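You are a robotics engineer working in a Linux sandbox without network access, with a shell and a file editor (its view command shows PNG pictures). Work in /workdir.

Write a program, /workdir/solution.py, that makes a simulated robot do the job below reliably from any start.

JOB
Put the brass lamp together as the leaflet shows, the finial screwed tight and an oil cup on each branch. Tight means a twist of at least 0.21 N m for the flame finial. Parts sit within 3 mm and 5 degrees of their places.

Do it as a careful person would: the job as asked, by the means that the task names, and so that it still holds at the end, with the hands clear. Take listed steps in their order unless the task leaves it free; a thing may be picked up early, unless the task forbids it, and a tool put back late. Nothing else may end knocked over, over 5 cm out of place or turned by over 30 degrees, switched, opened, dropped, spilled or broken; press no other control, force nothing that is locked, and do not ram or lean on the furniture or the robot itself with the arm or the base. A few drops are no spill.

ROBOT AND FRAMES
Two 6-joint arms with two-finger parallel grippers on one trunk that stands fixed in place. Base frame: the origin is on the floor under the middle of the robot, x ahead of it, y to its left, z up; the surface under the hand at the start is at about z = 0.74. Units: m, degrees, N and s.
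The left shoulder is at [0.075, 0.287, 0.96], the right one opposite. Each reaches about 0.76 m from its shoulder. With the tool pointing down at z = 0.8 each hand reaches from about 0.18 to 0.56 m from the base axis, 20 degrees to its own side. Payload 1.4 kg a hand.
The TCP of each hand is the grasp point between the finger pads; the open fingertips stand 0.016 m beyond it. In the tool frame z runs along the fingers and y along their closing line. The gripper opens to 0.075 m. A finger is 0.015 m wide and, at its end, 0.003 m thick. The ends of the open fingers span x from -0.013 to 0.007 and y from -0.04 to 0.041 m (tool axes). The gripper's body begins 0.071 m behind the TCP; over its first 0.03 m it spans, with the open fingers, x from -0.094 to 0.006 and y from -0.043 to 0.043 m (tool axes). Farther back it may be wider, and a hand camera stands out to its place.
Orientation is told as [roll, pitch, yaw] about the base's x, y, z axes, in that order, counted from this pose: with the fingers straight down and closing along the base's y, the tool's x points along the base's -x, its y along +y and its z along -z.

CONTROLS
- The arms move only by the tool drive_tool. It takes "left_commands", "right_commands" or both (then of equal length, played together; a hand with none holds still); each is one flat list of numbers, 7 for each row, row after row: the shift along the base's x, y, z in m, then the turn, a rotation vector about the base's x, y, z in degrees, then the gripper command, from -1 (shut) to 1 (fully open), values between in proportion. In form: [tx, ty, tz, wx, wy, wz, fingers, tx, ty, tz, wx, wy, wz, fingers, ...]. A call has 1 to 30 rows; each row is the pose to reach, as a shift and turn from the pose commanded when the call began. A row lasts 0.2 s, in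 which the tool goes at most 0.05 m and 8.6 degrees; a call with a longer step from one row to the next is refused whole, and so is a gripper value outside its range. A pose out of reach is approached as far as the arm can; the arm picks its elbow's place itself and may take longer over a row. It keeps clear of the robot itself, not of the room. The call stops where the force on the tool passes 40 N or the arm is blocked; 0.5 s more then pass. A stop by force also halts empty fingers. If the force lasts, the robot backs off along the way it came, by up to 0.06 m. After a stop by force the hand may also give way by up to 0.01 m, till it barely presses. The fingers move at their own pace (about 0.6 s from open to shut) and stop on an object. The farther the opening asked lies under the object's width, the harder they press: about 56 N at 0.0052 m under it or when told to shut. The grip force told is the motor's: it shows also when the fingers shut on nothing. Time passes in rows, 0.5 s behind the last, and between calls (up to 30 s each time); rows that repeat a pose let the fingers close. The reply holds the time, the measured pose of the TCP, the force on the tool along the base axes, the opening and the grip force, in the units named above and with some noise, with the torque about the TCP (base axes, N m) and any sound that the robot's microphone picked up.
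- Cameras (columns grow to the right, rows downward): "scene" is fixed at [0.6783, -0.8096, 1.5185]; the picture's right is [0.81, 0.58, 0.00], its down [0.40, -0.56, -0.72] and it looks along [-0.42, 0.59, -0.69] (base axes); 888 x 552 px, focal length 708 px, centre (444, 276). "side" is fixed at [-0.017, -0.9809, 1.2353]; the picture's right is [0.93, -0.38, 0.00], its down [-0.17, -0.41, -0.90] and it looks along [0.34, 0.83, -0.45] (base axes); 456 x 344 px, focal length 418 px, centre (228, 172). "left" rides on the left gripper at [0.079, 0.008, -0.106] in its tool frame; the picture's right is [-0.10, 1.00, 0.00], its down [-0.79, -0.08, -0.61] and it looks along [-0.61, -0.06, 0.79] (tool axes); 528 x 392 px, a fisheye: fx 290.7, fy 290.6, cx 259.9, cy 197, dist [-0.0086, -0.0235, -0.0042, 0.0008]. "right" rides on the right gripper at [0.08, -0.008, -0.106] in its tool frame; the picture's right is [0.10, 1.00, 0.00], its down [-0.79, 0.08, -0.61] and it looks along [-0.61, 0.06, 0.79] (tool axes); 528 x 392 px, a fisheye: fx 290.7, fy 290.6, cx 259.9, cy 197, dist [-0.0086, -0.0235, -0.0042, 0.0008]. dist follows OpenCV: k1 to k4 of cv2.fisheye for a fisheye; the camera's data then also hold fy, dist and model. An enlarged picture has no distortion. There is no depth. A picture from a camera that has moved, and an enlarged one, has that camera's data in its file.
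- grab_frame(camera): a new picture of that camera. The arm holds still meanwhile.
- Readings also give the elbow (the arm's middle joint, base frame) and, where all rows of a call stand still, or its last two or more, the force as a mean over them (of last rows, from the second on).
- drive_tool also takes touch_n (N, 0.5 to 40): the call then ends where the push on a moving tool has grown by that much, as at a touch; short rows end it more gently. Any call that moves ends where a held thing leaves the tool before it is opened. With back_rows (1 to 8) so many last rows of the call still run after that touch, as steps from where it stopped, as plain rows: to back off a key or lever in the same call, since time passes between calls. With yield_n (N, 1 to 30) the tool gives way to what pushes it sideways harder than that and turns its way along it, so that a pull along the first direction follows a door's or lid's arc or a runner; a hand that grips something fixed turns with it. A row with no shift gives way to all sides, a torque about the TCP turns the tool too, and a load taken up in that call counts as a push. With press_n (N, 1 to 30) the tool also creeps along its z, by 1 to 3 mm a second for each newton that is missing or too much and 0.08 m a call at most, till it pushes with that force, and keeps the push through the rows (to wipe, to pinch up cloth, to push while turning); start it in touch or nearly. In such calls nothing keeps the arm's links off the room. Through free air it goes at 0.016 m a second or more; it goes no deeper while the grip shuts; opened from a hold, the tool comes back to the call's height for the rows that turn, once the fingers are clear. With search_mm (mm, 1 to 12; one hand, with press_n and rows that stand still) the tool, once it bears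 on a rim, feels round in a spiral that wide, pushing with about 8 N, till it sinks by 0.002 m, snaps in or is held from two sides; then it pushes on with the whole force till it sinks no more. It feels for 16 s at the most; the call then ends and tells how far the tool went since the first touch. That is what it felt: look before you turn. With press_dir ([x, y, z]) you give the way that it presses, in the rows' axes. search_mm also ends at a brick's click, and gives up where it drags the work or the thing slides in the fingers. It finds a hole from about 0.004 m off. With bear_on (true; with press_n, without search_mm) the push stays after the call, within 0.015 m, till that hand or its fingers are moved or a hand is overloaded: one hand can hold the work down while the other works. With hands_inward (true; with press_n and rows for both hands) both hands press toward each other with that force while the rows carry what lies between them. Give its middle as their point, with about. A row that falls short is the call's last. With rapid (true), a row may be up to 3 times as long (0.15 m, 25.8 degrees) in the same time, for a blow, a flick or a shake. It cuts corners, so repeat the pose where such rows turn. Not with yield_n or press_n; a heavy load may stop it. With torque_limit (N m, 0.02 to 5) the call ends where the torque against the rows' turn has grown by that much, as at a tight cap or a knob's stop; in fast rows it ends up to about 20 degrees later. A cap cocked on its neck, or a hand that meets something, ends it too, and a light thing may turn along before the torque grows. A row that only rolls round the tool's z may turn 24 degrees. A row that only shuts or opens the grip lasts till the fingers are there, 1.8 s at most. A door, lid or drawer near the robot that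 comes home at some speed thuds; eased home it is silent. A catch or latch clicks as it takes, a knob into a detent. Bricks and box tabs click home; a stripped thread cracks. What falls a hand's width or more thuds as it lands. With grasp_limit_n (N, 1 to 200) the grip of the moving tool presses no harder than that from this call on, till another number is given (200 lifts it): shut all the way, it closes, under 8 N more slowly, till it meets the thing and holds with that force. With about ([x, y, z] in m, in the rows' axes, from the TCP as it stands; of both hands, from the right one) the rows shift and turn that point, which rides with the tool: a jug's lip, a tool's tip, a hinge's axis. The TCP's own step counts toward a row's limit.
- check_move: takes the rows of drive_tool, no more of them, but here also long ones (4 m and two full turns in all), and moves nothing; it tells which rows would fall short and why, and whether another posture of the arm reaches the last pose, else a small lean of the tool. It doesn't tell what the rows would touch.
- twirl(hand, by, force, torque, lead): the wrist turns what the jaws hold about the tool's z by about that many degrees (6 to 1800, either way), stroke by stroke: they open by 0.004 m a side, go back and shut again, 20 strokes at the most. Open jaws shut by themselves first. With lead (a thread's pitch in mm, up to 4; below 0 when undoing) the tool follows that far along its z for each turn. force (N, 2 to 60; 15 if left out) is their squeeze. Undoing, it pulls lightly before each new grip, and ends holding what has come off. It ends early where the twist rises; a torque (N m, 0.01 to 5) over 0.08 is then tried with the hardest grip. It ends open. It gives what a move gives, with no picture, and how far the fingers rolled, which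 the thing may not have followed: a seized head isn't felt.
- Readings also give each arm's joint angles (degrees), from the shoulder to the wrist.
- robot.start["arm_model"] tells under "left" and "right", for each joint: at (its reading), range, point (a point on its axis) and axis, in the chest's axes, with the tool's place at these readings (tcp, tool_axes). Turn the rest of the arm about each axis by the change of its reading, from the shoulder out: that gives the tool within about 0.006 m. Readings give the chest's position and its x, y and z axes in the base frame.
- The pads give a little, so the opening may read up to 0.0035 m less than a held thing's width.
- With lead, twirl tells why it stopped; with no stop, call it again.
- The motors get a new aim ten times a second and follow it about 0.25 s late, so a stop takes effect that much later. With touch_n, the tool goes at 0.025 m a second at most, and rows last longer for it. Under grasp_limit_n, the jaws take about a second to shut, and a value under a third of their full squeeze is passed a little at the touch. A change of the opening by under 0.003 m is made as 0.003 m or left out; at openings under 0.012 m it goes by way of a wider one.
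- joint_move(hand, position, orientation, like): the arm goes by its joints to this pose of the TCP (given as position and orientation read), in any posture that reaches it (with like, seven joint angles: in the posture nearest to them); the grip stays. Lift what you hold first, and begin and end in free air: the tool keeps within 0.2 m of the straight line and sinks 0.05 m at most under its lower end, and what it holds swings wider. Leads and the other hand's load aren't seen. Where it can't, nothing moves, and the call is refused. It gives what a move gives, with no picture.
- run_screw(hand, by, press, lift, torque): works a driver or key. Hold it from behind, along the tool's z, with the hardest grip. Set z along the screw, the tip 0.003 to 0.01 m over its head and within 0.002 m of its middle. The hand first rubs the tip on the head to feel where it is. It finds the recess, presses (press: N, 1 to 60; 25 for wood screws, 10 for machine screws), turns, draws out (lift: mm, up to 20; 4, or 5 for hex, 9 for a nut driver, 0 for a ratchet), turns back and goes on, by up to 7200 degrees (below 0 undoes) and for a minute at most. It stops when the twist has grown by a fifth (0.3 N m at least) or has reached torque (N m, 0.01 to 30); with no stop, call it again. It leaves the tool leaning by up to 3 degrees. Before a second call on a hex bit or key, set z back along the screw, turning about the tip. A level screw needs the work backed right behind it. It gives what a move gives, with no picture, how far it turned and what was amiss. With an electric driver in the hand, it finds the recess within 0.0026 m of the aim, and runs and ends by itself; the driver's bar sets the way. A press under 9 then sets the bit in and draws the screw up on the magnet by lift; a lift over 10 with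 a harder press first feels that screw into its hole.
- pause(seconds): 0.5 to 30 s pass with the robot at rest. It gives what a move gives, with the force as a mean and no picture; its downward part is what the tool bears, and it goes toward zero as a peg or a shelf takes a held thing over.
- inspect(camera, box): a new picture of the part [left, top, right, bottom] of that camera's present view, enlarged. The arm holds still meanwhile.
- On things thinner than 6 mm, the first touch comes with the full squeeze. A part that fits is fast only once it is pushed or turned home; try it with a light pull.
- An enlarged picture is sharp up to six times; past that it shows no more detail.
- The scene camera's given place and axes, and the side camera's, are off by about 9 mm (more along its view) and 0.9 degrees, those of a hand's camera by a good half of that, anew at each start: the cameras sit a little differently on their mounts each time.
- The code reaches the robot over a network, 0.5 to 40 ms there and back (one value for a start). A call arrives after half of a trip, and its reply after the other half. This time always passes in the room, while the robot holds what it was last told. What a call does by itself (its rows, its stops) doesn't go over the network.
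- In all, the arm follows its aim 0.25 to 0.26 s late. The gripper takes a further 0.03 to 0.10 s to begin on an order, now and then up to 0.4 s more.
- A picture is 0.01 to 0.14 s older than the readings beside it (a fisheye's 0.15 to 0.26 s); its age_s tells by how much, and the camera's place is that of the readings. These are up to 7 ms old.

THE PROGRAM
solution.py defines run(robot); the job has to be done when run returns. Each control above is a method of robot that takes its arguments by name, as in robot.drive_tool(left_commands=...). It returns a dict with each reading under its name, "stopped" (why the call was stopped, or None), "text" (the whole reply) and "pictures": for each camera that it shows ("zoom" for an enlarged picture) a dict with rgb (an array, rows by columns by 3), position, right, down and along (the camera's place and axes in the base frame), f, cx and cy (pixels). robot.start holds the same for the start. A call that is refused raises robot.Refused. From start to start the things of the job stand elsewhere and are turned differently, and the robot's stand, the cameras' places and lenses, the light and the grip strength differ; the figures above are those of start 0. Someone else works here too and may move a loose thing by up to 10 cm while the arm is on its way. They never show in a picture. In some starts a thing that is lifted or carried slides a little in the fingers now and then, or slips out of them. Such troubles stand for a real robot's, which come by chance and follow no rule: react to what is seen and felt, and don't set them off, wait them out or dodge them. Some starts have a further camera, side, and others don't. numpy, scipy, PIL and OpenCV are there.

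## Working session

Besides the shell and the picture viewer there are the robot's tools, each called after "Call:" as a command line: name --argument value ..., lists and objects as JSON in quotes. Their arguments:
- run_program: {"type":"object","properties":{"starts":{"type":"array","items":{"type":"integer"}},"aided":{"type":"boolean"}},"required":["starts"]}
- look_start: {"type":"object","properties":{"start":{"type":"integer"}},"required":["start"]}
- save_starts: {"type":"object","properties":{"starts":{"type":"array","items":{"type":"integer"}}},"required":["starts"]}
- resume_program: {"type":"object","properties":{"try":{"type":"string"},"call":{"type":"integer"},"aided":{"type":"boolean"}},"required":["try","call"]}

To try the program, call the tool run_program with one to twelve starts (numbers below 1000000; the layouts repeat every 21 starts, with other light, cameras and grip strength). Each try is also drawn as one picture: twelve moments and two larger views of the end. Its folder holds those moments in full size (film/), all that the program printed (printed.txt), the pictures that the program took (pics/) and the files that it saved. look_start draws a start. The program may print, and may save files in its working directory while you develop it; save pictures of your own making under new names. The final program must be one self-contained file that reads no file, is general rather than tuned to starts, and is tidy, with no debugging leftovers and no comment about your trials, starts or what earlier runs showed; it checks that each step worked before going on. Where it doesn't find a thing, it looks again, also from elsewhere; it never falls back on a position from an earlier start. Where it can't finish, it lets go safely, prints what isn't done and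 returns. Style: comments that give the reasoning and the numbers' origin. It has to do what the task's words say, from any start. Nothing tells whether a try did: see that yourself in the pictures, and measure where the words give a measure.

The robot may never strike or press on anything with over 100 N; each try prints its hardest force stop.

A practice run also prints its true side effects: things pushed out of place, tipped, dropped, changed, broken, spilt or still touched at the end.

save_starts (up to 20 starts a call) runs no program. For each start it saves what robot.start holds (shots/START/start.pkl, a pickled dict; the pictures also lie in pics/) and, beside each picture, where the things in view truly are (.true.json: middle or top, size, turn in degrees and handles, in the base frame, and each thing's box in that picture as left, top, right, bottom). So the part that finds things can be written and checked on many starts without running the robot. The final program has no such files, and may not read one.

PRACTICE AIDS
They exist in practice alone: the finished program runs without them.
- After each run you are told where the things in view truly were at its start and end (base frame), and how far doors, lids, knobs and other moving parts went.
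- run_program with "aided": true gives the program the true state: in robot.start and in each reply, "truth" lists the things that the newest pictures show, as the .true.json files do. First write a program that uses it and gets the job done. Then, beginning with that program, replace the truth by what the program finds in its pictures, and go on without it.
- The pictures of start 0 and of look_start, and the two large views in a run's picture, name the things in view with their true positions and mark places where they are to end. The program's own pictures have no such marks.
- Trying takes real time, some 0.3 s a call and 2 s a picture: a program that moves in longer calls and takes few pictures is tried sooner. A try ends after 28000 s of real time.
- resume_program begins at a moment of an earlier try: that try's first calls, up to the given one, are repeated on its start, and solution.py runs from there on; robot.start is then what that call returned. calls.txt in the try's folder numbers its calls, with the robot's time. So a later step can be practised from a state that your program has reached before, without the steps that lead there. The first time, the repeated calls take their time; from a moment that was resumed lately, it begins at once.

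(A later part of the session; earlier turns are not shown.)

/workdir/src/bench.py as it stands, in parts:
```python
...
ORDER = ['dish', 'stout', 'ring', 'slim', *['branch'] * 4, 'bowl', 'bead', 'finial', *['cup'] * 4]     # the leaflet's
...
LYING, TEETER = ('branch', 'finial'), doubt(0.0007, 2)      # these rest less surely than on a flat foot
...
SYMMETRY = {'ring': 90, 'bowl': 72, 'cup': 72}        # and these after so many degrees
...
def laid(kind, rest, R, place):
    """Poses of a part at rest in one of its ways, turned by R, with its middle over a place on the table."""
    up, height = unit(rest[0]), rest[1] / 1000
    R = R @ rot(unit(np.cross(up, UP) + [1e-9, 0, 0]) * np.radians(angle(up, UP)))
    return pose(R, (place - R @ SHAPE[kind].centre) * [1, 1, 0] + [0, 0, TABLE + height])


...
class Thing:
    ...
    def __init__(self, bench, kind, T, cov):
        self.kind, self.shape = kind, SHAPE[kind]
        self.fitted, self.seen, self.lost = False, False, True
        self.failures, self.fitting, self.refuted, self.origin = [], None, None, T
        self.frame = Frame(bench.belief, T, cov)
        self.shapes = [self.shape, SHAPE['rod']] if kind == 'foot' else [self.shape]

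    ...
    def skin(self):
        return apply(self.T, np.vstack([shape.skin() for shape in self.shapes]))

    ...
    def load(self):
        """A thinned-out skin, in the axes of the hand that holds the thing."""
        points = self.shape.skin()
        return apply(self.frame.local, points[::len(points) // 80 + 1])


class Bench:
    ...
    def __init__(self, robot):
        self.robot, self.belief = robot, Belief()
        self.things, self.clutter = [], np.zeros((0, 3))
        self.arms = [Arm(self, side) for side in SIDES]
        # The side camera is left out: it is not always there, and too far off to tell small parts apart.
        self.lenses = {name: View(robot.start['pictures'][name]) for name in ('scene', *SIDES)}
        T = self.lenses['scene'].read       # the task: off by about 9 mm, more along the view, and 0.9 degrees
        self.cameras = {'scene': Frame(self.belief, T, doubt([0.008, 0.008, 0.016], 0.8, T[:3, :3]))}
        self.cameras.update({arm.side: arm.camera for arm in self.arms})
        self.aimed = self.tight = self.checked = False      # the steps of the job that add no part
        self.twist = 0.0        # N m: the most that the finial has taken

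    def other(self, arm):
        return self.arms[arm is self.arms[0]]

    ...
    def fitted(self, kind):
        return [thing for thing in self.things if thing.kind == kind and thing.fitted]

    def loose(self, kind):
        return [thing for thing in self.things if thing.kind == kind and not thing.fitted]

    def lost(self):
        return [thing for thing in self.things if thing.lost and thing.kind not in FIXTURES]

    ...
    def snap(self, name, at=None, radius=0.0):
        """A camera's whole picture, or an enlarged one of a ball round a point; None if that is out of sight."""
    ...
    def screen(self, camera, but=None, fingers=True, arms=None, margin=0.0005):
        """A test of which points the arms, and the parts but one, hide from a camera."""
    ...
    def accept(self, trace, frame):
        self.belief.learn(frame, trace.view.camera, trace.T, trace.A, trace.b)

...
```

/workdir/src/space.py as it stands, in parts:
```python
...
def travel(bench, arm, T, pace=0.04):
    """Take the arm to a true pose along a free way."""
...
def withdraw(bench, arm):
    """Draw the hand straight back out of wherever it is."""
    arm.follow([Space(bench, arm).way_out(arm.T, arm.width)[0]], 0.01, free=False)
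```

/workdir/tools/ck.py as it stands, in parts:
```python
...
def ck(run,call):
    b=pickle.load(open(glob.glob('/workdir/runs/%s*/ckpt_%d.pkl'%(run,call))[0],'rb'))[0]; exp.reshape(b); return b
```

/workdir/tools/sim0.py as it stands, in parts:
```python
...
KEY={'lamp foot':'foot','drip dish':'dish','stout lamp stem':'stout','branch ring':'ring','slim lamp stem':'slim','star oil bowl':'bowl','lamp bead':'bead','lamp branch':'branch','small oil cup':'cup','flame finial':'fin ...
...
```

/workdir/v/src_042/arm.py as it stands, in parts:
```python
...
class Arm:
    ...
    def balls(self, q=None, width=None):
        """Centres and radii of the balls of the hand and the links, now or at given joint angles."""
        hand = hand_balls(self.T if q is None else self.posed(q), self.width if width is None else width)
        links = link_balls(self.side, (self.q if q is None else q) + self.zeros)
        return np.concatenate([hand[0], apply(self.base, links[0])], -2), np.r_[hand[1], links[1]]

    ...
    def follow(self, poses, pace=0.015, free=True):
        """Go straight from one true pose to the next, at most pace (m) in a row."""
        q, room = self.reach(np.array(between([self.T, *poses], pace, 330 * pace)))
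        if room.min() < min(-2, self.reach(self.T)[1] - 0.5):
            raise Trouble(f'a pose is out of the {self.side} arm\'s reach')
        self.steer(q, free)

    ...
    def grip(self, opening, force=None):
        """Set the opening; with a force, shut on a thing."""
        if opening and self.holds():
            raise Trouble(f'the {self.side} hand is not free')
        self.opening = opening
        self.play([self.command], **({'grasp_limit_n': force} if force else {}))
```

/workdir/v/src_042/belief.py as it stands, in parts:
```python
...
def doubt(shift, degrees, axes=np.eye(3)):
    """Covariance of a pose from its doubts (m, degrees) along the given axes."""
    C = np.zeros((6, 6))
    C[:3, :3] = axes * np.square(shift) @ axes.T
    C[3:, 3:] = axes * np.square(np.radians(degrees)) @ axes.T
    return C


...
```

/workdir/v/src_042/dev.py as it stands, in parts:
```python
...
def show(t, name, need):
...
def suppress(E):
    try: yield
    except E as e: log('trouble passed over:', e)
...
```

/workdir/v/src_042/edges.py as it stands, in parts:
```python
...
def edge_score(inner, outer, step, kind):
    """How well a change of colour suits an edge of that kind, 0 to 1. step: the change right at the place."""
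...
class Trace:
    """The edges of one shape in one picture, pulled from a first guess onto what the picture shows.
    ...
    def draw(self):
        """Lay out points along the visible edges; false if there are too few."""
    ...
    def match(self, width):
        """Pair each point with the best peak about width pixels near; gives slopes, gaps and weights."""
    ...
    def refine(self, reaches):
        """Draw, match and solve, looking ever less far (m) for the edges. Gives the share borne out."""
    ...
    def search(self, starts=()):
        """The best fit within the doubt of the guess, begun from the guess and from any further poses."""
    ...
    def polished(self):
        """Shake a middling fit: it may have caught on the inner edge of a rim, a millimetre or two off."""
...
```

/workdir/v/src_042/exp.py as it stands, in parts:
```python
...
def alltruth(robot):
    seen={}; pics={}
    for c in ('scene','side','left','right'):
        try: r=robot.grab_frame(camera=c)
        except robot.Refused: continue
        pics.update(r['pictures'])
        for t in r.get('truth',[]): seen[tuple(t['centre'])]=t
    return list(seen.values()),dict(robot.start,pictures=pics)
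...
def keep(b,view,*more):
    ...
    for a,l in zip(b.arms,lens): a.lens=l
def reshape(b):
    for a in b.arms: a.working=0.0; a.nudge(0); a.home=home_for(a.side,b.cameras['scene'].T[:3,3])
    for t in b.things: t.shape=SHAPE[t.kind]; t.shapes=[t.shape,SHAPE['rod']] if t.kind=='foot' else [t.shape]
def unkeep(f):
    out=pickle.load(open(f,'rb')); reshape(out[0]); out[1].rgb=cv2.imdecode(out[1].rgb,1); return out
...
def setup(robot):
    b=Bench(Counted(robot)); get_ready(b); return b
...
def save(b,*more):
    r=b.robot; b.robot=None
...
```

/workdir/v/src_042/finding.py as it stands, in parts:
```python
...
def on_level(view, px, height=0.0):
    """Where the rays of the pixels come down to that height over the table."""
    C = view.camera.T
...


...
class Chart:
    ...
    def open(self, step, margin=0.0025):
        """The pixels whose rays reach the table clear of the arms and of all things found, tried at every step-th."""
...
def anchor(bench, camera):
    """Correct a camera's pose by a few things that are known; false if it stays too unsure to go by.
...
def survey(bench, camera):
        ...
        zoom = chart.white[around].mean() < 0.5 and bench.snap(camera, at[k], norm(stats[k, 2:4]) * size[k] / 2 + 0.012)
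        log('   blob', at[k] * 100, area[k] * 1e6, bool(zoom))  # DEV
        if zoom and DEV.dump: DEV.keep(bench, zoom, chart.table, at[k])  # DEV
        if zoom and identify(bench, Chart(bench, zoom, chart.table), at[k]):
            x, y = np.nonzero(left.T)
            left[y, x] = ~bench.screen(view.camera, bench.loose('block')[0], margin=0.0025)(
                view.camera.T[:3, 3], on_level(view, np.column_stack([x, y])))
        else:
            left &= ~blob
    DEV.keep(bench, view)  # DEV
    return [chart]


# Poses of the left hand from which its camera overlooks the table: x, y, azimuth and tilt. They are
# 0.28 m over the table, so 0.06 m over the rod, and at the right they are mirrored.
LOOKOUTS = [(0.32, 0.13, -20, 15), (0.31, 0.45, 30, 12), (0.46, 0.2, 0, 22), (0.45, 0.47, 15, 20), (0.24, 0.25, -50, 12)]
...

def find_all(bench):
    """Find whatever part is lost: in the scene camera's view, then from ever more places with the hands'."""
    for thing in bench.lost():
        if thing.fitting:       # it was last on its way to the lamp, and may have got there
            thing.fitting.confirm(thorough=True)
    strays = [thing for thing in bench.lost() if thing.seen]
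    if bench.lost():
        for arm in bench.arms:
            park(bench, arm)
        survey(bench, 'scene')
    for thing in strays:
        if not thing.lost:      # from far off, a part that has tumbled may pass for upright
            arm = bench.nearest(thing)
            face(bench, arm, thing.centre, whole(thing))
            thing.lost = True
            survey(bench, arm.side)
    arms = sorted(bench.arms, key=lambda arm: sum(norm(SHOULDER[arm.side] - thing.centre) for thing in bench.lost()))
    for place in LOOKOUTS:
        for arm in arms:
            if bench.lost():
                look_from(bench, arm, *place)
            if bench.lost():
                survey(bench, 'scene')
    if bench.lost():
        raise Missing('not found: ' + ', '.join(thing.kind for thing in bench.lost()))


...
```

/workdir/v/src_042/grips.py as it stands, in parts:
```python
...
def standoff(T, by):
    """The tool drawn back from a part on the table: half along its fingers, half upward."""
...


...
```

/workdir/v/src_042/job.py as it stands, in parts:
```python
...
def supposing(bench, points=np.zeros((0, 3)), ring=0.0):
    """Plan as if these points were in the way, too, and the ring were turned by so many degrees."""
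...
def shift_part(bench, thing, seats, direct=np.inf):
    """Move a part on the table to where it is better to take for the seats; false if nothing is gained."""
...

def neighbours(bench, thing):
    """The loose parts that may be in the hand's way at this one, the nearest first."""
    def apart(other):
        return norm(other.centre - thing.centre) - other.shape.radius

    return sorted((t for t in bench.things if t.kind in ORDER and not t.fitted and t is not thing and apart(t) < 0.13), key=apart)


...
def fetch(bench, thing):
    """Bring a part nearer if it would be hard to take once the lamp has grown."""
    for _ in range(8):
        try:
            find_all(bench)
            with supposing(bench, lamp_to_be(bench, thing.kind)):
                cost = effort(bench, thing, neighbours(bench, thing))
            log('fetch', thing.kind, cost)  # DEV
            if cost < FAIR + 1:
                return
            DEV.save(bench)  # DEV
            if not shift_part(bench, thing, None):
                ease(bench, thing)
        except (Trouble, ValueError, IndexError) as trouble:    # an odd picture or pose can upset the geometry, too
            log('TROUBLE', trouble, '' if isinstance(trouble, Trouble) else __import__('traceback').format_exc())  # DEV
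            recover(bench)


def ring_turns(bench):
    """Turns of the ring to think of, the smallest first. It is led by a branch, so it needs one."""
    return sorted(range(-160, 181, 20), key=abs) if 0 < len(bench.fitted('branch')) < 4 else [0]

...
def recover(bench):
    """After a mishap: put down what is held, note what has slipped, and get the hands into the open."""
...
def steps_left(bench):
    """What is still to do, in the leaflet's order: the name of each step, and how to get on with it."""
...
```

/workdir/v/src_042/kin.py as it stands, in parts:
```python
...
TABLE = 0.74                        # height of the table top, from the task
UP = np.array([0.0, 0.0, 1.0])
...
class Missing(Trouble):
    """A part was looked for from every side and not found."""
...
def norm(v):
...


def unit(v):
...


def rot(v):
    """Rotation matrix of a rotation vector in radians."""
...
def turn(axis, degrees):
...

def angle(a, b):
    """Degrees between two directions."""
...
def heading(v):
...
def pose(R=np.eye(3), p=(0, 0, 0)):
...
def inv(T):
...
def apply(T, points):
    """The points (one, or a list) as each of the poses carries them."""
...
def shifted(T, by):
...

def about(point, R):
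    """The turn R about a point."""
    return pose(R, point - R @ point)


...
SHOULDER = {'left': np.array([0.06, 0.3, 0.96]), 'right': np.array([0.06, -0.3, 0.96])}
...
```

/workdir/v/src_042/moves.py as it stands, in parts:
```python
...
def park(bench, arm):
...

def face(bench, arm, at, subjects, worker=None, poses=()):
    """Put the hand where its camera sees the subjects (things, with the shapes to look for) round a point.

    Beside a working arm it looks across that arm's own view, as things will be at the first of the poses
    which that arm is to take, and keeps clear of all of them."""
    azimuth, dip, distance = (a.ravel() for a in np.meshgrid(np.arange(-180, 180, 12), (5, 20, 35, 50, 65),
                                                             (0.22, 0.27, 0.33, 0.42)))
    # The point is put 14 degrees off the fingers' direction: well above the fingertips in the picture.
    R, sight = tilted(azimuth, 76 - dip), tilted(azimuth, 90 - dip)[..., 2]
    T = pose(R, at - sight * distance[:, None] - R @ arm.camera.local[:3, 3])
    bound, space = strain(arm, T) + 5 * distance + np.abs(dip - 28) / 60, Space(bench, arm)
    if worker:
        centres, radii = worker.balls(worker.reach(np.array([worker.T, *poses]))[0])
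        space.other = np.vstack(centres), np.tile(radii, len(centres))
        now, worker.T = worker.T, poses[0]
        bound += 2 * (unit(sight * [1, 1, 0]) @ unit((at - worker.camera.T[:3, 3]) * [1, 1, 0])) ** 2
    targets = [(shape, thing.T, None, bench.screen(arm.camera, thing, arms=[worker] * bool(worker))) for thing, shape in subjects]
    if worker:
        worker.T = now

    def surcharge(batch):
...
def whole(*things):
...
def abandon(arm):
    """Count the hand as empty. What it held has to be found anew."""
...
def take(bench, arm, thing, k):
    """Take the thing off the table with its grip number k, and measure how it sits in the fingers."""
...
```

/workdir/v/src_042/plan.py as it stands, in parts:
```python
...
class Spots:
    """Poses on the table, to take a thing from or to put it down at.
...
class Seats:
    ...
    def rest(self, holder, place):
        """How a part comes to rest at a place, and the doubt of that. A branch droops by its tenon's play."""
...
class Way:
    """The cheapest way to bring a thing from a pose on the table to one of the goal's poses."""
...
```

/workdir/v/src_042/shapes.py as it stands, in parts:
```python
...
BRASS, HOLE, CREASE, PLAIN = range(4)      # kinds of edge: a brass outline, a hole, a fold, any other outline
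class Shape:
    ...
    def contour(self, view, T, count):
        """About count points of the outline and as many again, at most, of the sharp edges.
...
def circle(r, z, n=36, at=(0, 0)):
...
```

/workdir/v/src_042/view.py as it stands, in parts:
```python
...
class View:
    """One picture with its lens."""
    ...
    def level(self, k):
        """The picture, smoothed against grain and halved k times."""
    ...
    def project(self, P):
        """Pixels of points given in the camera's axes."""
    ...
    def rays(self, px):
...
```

```bash
cd /workdir && grep -n "BRASS" src/shapes.py | head -3; grep -n -A14 "^def true_pose" tools/sim0.py; tools/ed <<'E'
sub('moves.py',('''def face(bench, arm, at, subjects, worker=None, poses=()):
    """Put the hand where its camera sees the subjects (things, with the shapes to look for) round a point.

    Beside a working arm it looks across that arm's own view, as things will be at the first of the poses
    which that arm is to take, and keeps clear of all of them."""''','''def face(bench, arm, at, subjects, worker=None, poses=(), unlike=()):
    """Put the hand where its camera sees the subjects (things, with the shapes to look for) round a point.

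    Beside a working arm it looks across that arm's own view, as things will be at the first of the poses
    which that arm is to take, and keeps clear of all of them. unlike: lines of sight to keep away from."""'''),
('''    if worker:
        centres, radii = worker.balls(''','''    bound += sum(6 * np.exp(-angle(sight, other) / 25) for other in unlike)
    if worker:
        centres, radii = worker.balls('''))
sub('bench.py',('''        self.fitted, self.seen, self.lost = False, False, True
''','''        self.fitted, self.seen, self.lost, self.propped = False, False, True, False
'''),('''        self.things, self.clutter = [], np.zeros((0, 3))
''','''        self.things, self.clutter, self.glints = [], np.zeros((0, 3)), []     # glints: places of unexplained brass
'''))
sub('finding.py',('''        else:
            left &= ~blob
''','''        else:
            left &= ~blob
            bench.glints += [at[k]] * bool(zoom)
'''),
('''# Poses of the left hand from which''','''def edge_maps(bench, view, scale):
    """In the shrunk picture, how well each place suits an edge of each kind in each of 16 directions.

    The edges of known things count for nothing. The rest are spread by two pixels, to allow for a rough pose."""
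    image = cv2.resize(view.level(0), None, fx=scale, fy=scale, interpolation=cv2.INTER_AREA)
    outer = np.array([cv2.warpAffine(image, np.array([[1, 0, -x], [0, 1, -y]]), image.shape[1::-1],
                                     borderMode=cv2.BORDER_REPLICATE) for x, y, _ in circle(1, 0, 16)])
    inner, known = np.roll(outer, 8, 0), np.zeros(image.shape[:2], np.uint8)
    for trace in [bench.trace(view, thing) for thing in bench.things if not thing.lost and thing.kind in ('foot', *ORDER)]:
        trace.POINTS = 400
        if trace.draw():
            known[tuple((trace.px * scale).astype(int).T[::-1])] = 1
    power = ((outer - inner) ** 2).sum(-1)
    keen = power / (power + 4 * np.roll(power, 4, 0) + 4) * (1 - cv2.dilate(known, np.ones((3, 3))))
    return np.array([[sum(cv2.dilate(score, np.ones((n, n))) for n in (1, 3, 5)) / 3
                      for score in edge_score(inner, outer, outer - inner, kind) * keen]
                     for kind in (BRASS, HOLE, CREASE)], np.float32)


def tumbled_poses(bench, view, shape, at):
    """The poses within 0.03 m of a point whose edges lie best on the picture's, of all turns 12 degrees apart."""
    C, reach, pad, rolls, found = view.camera.T, 26, 80, np.arange(0, 360, 12.0), []
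    P = apply(inv(C), at)
    scale = norm(P) / view.f / 0.0012
    maps = np.pad(edge_maps(bench, view, scale), [(0, 0), (0, 0), (pad, pad), (pad, pad)])
    windows = np.lib.stride_tricks.sliding_window_view(maps, (2 * reach + 1,) * 2, (2, 3))[..., ::2, ::2]
    for tilt in range(6, 180, 12):
        for azimuth in np.linspace(0, shape.period, int(shape.period * np.sin(np.radians(tilt)) / 12) + 2)[1:]:
            R = turn(P, rolls) @ toward(UP, P) @ turn([0, 1, 0], tilt) @ turn(UP, azimuth)
            T = pose(R, P - R @ shape.centre)
            X, _, normal, kind = shape.contour(view, T[0], 50)
            corners = np.rint(view.project(apply(T, X)) * scale).astype(int) + pad - reach
            ways = np.rint((heading(normal) + rolls[:, None]) / 22.5).astype(int) % 16
            for seen, way, (x, y) in zip(T, ways, np.clip(corners, 0, np.array(windows.shape[3:1:-1]) - 1).swapaxes(1, 2)):
                _, score, _, place = cv2.minMaxLoc(windows[kind, way, y, x].mean(0))
                found.append((score, seen, (2 * np.array(place) - reach) / scale))
    best = []
    for score, seen, by in sorted(found, key=lambda match: -match[0])[:300]:
        ray = view.rays(view.project(P) + by)
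        R = C[:3, :3] @ toward(P, ray) @ seen[:3, :3]
        T = pose(R, C[:3, 3] + C[:3, :3] @ ray * norm(P) - R @ shape.centre)
        if all(norm(apply(T, shape.pts[::20]) - apply(other, shape.pts[::20])).mean() > 0.007 for other in best):
            best.append(T)
    return best[:30]


def fits_in(bench, thing, T):
    """Whether there is room for the part in this pose: not in the table, nor where another thing is."""
    X, others = apply(T, thing.shape.skin()), np.vstack([t.skin() for t in bench.things if not t.lost])
    return X[:, 2].min() > TABLE - 0.004 and (cKDTree(others).query(X[::5])[0] < 0.0015).mean() < 0.15


def hunt(bench, thing, at):
    """Look for a part near a point in any pose, as it may lean on something. It has to fit from two sides."""
    arm, leads, sights = min(bench.arms, key=lambda arm: norm(SHOULDER[arm.side] - at)), [], []
    park(bench, bench.other(arm))
    while len(sights) < 2 + 2 * bool(leads):
        thing.frame.put(pose(p=at - thing.shape.centre), doubt(0.01, 10))
        face(bench, arm, at, whole(thing), unlike=sights)
        sights.append(unit(at - arm.camera.T[:3, 3]))
        view = anchor(bench, arm.side) and bench.snap(arm.side, at, thing.shape.radius + 0.035)
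        if not view:
            continue
        DEV.keep(bench, view, 'hunt', bench.things.index(thing), at)  # DEV
        hidden, best = bench.screen(view.camera, thing), (1.45, None)
        for worth, T, cov in leads:
            trace = Trace(view, view.camera.T, thing.shape, T, cov, hidden).search()
            log('      lead', worth, trace.worth, trace.share, fits_in(bench, thing, trace.T), apply(trace.T, thing.shape.centre) * 100, trace.T[2, :3])  # DEV
            if trace.share > 0.4 and trace.worth > 0.62 and worth + trace.worth > best[0] and fits_in(bench, thing, trace.T):
                best = worth + trace.worth, trace
        if best[1]:
            show(best[1], thing.kind + '!!', 0)  # DEV
            thing.frame.put(best[1].guess, best[1].cov)
            bench.accept(best[1], thing.frame)
            thing.lost, thing.fitting, thing.propped = False, None, True
            log('HUNTED', thing.kind, best[0], len(sights), thing.centre * 100)  # DEV
            return
        fits = []
        for T in tumbled_poses(bench, view, thing.shape, at):
            ray = unit(apply(T, thing.shape.centre) - view.camera.T[:3, 3])
            cov = doubt(0.004, 10) + np.outer(*[np.r_[0.02 * ray, 0, 0, 0]] * 2)
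            trace = Trace(view, view.camera.T, thing.shape, T, cov, hidden)
            if trace.refine((0.005, 0.003, 0.002, 0.001)) > 0.5 and trace.share > 0.4:
                fits.append(trace.polished())
        leads += [(fit.worth, fit.T, np.linalg.inv(np.linalg.inv(fit.cov) + fit.A) * 4 + doubt(0.0015, 1.5))
                  for fit in sorted(fits, key=lambda fit: -fit.worth)[:6] if fit.worth > 0.62]
        log('   hunt', thing.kind, at * 100, sights[-1], np.array(sorted(-fit.worth for fit in fits)[:6]) * -100)  # DEV


def hiding_places(bench, last):
    """Where a part may have come to lie that was last at that place: at unexplained brass, or on a wide part."""
    places = list(bench.glints)
    for kind, radius, height in (('foot', 0.058, 0.03), ('dish', 0.032, 0.02), ('bowl', 0.03, 0.022)):
        places += list(apply((bench.fitted(kind) + bench.loose(kind))[0].T, circle(radius, height, 6)))
    places = np.array(places)
    shown = (norm(places[:, None] - places[:len(bench.glints)]) < 0.025).sum(1)
    cost = norm((places - last)[:, :2]) / 0.05 - 2 * np.log1p(shown)
    for _ in range(6):
        k = cost.argmin()
        if cost[k] < 4:
            near = norm(places - places[k]) < 0.025
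            yield places[near].mean(0) + 0.006 * UP
            cost[near] = np.inf


# Poses of the left hand from which'''),
('''    strays = [thing for thing in bench.lost() if thing.seen]
''','''    strays, bench.glints = {thing: thing.centre for thing in bench.lost() if thing.seen}, []
'''),
('''    if bench.lost():
        raise Missing(''','''    for thing, last in strays.items():
        for at in hiding_places(bench, last):
            if thing.lost:
                with suppress(Trouble):
                    hunt(bench, thing, at)
        if thing.lost:
            thing.frame.put(pose(p=last), doubt(0.01, 10))
    if bench.lost():
        raise Missing('''))
sub('kin.py',('''def about(point, R):''','''def toward(a, b):
    """The least turn that takes one direction into another."""
    return turn(np.cross(a, b) + [1e-9, 0, 0], angle(a, b))


def about(point, R):'''))
sub('bench.py',('''    up, height = unit(rest[0]), rest[1] / 1000
    R = R @ rot(unit(np.cross(up, UP) + [1e-9, 0, 0]) * np.radians(angle(up, UP)))
''','''    R, height = R @ toward(unit(rest[0]), UP), rest[1] / 1000
'''))
sub('finding.py',('''def tumbled_poses(bench, view, shape, at):''','''def tumbled_poses(bench, view, thing, at):'''),
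('''    P = apply(inv(C), at)
    scale = norm(P)''','''    P, shape, period = apply(inv(C), at), thing.shape, SYMMETRY.get(thing.kind, 360 * (thing.kind in LYING))
    scale = norm(P)'''),
('np.linspace(0, shape.period, int(shape.period * np.sin','np.linspace(0, period, int(period * np.sin'),
('tumbled_poses(bench, view, thing.shape, at)','tumbled_poses(bench, view, thing, at)'))
sub('job.py',('''def neighbours(bench, thing):''','''def take_stock(bench):
    """Find what is lost. A part that has fallen onto something is laid on the bare table, out of its way."""
    find_all(bench)
    for thing in bench.things:
        if thing.propped:
            thing.propped = False
            shift_part(bench, thing, None)
    find_all(bench)


def neighbours(bench, thing):'''),
('''            find_all(bench)
            with supposing(''','''            take_stock(bench)
            with supposing('''),
('''            find_all(bench)
            steps_left(bench)[0][1](bench)''','''            take_stock(bench)
            steps_left(bench)[0][1](bench)'''),
('''            log('TROUBLE', trouble, '' if isinstance(trouble, Trouble) else __import__('traceback').format_exc())  # DEV
            recover(bench)


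def ring''','''            log('TROUBLE', trouble, '' if isinstance(trouble, Trouble) else __import__('traceback').format_exc())  # DEV
            recover(bench)
            if isinstance(trouble, Missing):
                return


def ring'''))
sub('exp.py',('''def reshape(b):
''','''def reshape(b):
    b.glints=getattr(b,'glints',[]); b.twist=getattr(b,'twist',0.0)
    for t in b.things: t.propped=getattr(t,'propped',False)
'''))
E
cat > tools/sol_drop.py <<'E'
import os; os.environ['OMP_NUM_THREADS']=os.environ['OPENBLAS_NUM_THREADS']='1'
import sys; sys.path.insert(0,'/workdir/src')
from exp import *
import finding
cv2.setNumThreads(1)
def drop(b,thing,under,rng):
    way=Way(b,thing,Spots(thing.T[None]))
    if not way.arm or way.cost>3: return False
    arm=way.arm; S=under.skin(); S=S[S[:,2]<TABLE+.035]; goals=[]
    rim=S[ConvexHull(S[:,:2]).vertices]
    for _ in range(60):
        k=rng.integers(len(rim)); u=rng.uniform(); p=rim[k]*u+rim[k-1]*(1-u); p=p+unit((under.centre-p)*[1,1,0])*rng.uniform(-.002,.015)
        top=S[norm((S-p)[:,:2])<thing.shape.radius][:,2].max()
        T=about(thing.centre,turn(UP,rng.uniform(-180,180)))@thing.T
        goals.append(shifted(T,(p-thing.centre)*[1,1,0]+UP*(top+.012-thing.skin()[:,2].min())))
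    goals=np.array(goals); way=Way(b,thing,Spots(goals))
    if not way.arm or way.cost>3.5: return False
    arm=way.arm; take(b,arm,thing,way.grip); T=goals[way.seat]@inv(thing.frame.local)
    travel(b,arm,standoff(T,.04)); arm.follow([T]); abandon(arm); arm.grip(min(arm.width+.03,.075)); withdraw(b,arm); recover(b)
    log('DROPPED',thing.kind,'on',under.kind,thing.centre*100); save(b); return True
@guarded
def run(robot):
    b=setup(robot); rng=np.random.default_rng(int(os.getcwd().split('start')[-1])); n=0
    finding.LOOKOUTS[1:]=[]
    for _ in range(20):
        if n==3: break
        kind=rng.choice(['branch','branch','branch','cup','cup','finial','slim','stout','bead','ring','bowl','dish'])
        thing=rng.choice(b.loose(kind)); under=rng.choice([t for t in b.things if t.kind in ('foot','dish','bowl','block','ring') and not t.lost and t is not thing])
        try:
            if not drop(b,thing,under,rng): continue
            n+=1; DEV.dump=1
            find_all(b); DEV.dump=0; log('RESULT',thing.kind,[(t.kind,t.T[2,:3]) for t in b.things if t.propped],thing.centre*100,thing.T[2,:3])
            for t in alltruth(b.robot)[0]:
                if KEY[t['name']]==kind and norm(np.array(t['centre'])-thing.centre)<.05: X=thing.skin(); log('TRUE',np.array(t['centre'])*1000,(X.min(0)+X.max(0))*500)
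            take_stock(b); log('TIDIED',thing.centre*100,thing.T[2,:3])
        except Trouble as e:
            log('TROUBLE',e); recover(b)
            try: take_stock(b)
            except Trouble as e: log('GIVEN UP',e); break
E
cp tools/sol_drop.py solution.py; cd tools; python3 - <<'E'
from ck import *
from job import *
import finding, json, time
from PIL import Image
b=ck('043_start160',363); thing=b.lost()[0]; print(thing.kind,thing.centre)
f='/workdir/runs/043_start160/pics/408_zoom'; j=json.load(open(f+'.json')); j['rgb']=np.array(Image.open(f+'.png'))[:,:,:3]
v=View(j); v.camera=b.cameras['scene']; t0=time.time(); at=np.array([.6,-.261,.765]); at=on_level(v,np.array([v.w/2,v.h/2]),.018)
L=tumbled_poses(b,v,thing,at); print(time.time()-t0,len(L))
for T in L[:12]:
    ray = unit(apply(T, thing.shape.centre) - v.camera.T[:3, 3]); cov = doubt(0.004, 10) + np.outer(*[np.r_[0.02 * ray, 0, 0, 0]] * 2)
    tr=Trace(v,v.camera.T,thing.shape,T,cov,b.screen(v.camera,thing)); q=tr.refine((.005,.003,.002,.001)); print(round(q,2),round(tr.polished().worth,2),tr.T[2,:3],apply(tr.T,thing.shape.centre)*100)
print(time.time()-t0)
E
```

```text
3:BRASS, HOLE, CREASE, PLAIN = range(4)      # kinds of edge: a brass outline, a hole, a fold, any other outline
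9:    def __init__(self, kind=BRASS):
8:def true_pose(t):
9-    k=KEY[t['name']]; R=turn(UP,t['yaw']+54*(k in('cup','bowl')))
10-    if k=='branch': R=R@(turn([1,0,0],90)@turn(UP,3.4)@turn([0,1,0],0)@turn(UP,-3.4) if t['tilt']>60 else turn([0,1,0],t['tilt']*(-1 if t['tilt']<10 else 1)))
11-    if k=='branch' and t['tilt']>60: R=R@turn(UP,3.4)
12-    if k=='finial': R=R@turn([1,0,0],t['tilt'])
13-    return k,pose(R,np.array(t['centre'])-R@BOX[k])
14-class Fake:
15-    def __init__(self,s): self.start=pickle.load(open(f'/workdir/shots/{s}/start.pkl','rb'))
16-def truth(s):
17-    seen={}
18-    for c in ('scene','side','left','right'):
19-        try:
20-            for t in json.load(open(f'/workdir/shots/{s}/pics/000_{c}.true.json'))['things']: seen[tuple(t['centre'])]=t
21-        except FileNotFoundError: pass
22-    return list(seen.values())
branch [ 0.6 -0.3  0.8]
0.908125638961792 30
0.93 0.93 [-0.1 -0.4 -0.9] [ 60.2 -26.7  75.9]
0.95 0.95 [0.4 0.9 0.3] [ 60.2 -26.8  75.8]
0.71 0.71 [-0.3  0.9 -0.4] [ 60.1 -25.6  76.2]
0.71 0.73 [ 0.2 -0.6  0.8] [ 60.4 -26.5  75.4]
0.63 0.66 [ 0.3 -0.6 -0.8] [ 60.4 -26.2  75.9]
0.66 0.69 [ 0.7 -0.7  0. ] [ 60.4 -26.5  75.5]
0.68 0.68 [0.1 0.8 0.6] [ 60.7 -26.2  75.6]
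0.56 0.7 [ 0.6  0.7 -0.4] [ 60.2 -26.8  75.5]
0.63 0.63 [0.5 0.8 0.3] [ 59.4 -27.1  75.8]
0.45 0.63 [-0.4  0.7  0.5] [ 60.5 -26.2  75.9]
0.55 0.62 [-0.7 -0.7 -0.1] [ 60.3 -26.5  75.6]
0.67 0.71 [0.3 0.9 0.3] [ 60.6 -27.2  75.3]
1.4950785636901855
```

```bash
cd /workdir; cat tools/sol_drop.py; ls runs | tail -5
```

```text
import os; os.environ['OMP_NUM_THREADS']=os.environ['OPENBLAS_NUM_THREADS']='1'
import sys; sys.path.insert(0,'/workdir/src')
from exp import *
import finding
cv2.setNumThreads(1)
def drop(b,thing,under,rng):
    way=Way(b,thing,Spots(thing.T[None]))
    if not way.arm or way.cost>3: return False
    arm=way.arm; S=under.skin(); S=S[S[:,2]<TABLE+.035]; goals=[]
    rim=S[ConvexHull(S[:,:2]).vertices]
    for _ in range(60):
        k=rng.integers(len(rim)); u=rng.uniform(); p=rim[k]*u+rim[k-1]*(1-u); p=p+unit((under.centre-p)*[1,1,0])*rng.uniform(-.002,.015)
        top=S[norm((S-p)[:,:2])<thing.shape.radius][:,2].max()
        T=about(thing.centre,turn(UP,rng.uniform(-180,180)))@thing.T
        goals.append(shifted(T,(p-thing.centre)*[1,1,0]+UP*(top+.012-thing.skin()[:,2].min())))
    goals=np.array(goals); way=Way(b,thing,Spots(goals))
    if not way.arm or way.cost>3.5: return False
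    arm=way.arm; take(b,arm,thing,way.grip); T=goals[way.seat]@inv(thing.frame.local)
    travel(b,arm,standoff(T,.04)); arm.follow([T]); abandon(arm); arm.grip(min(arm.width+.03,.075)); withdraw(b,arm); recover(b)
    log('DROPPED',thing.kind,'on',under.kind,thing.centre*100); save(b); return True
@guarded
def run(robot):
    b=setup(robot); rng=np.random.default_rng(int(os.getcwd().split('start')[-1])); n=0
    finding.LOOKOUTS[1:]=[]
    for _ in range(20):
        if n==3: break
        kind=rng.choice(['branch','branch','branch','cup','cup','finial','slim','stout','bead','ring','bowl','dish'])
        thing=rng.choice(b.loose(kind)); under=rng.choice([t for t in b.things if t.kind in ('foot','dish','bowl','block','ring') and not t.lost and t is not thing])
        try:
            if not drop(b,thing,under,rng): continue
            n+=1; DEV.dump=1
            find_all(b); DEV.dump=0; log('RESULT',thing.kind,[(t.kind,t.T[2,:3]) for t in b.things if t.propped],thing.centre*100,thing.T[2,:3])
            for t in alltruth(b.robot)[0]:
                if KEY[t['name']]==kind and norm(np.array(t['centre'])-thing.centre)<.05: X=thing.skin(); log('TRUE',np.array(t['centre'])*1000,(X.min(0)+X.max(0))*500)
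            take_stock(b); log('TIDIED',thing.centre*100,thing.T[2,:3])
        except Trouble as e:
            log('TROUBLE',e); recover(b)
            try: take_stock(b)
            except Trouble as e: log('GIVEN UP',e); break
043_start164
043_start165
043_start166
043_start167
043_start168
```

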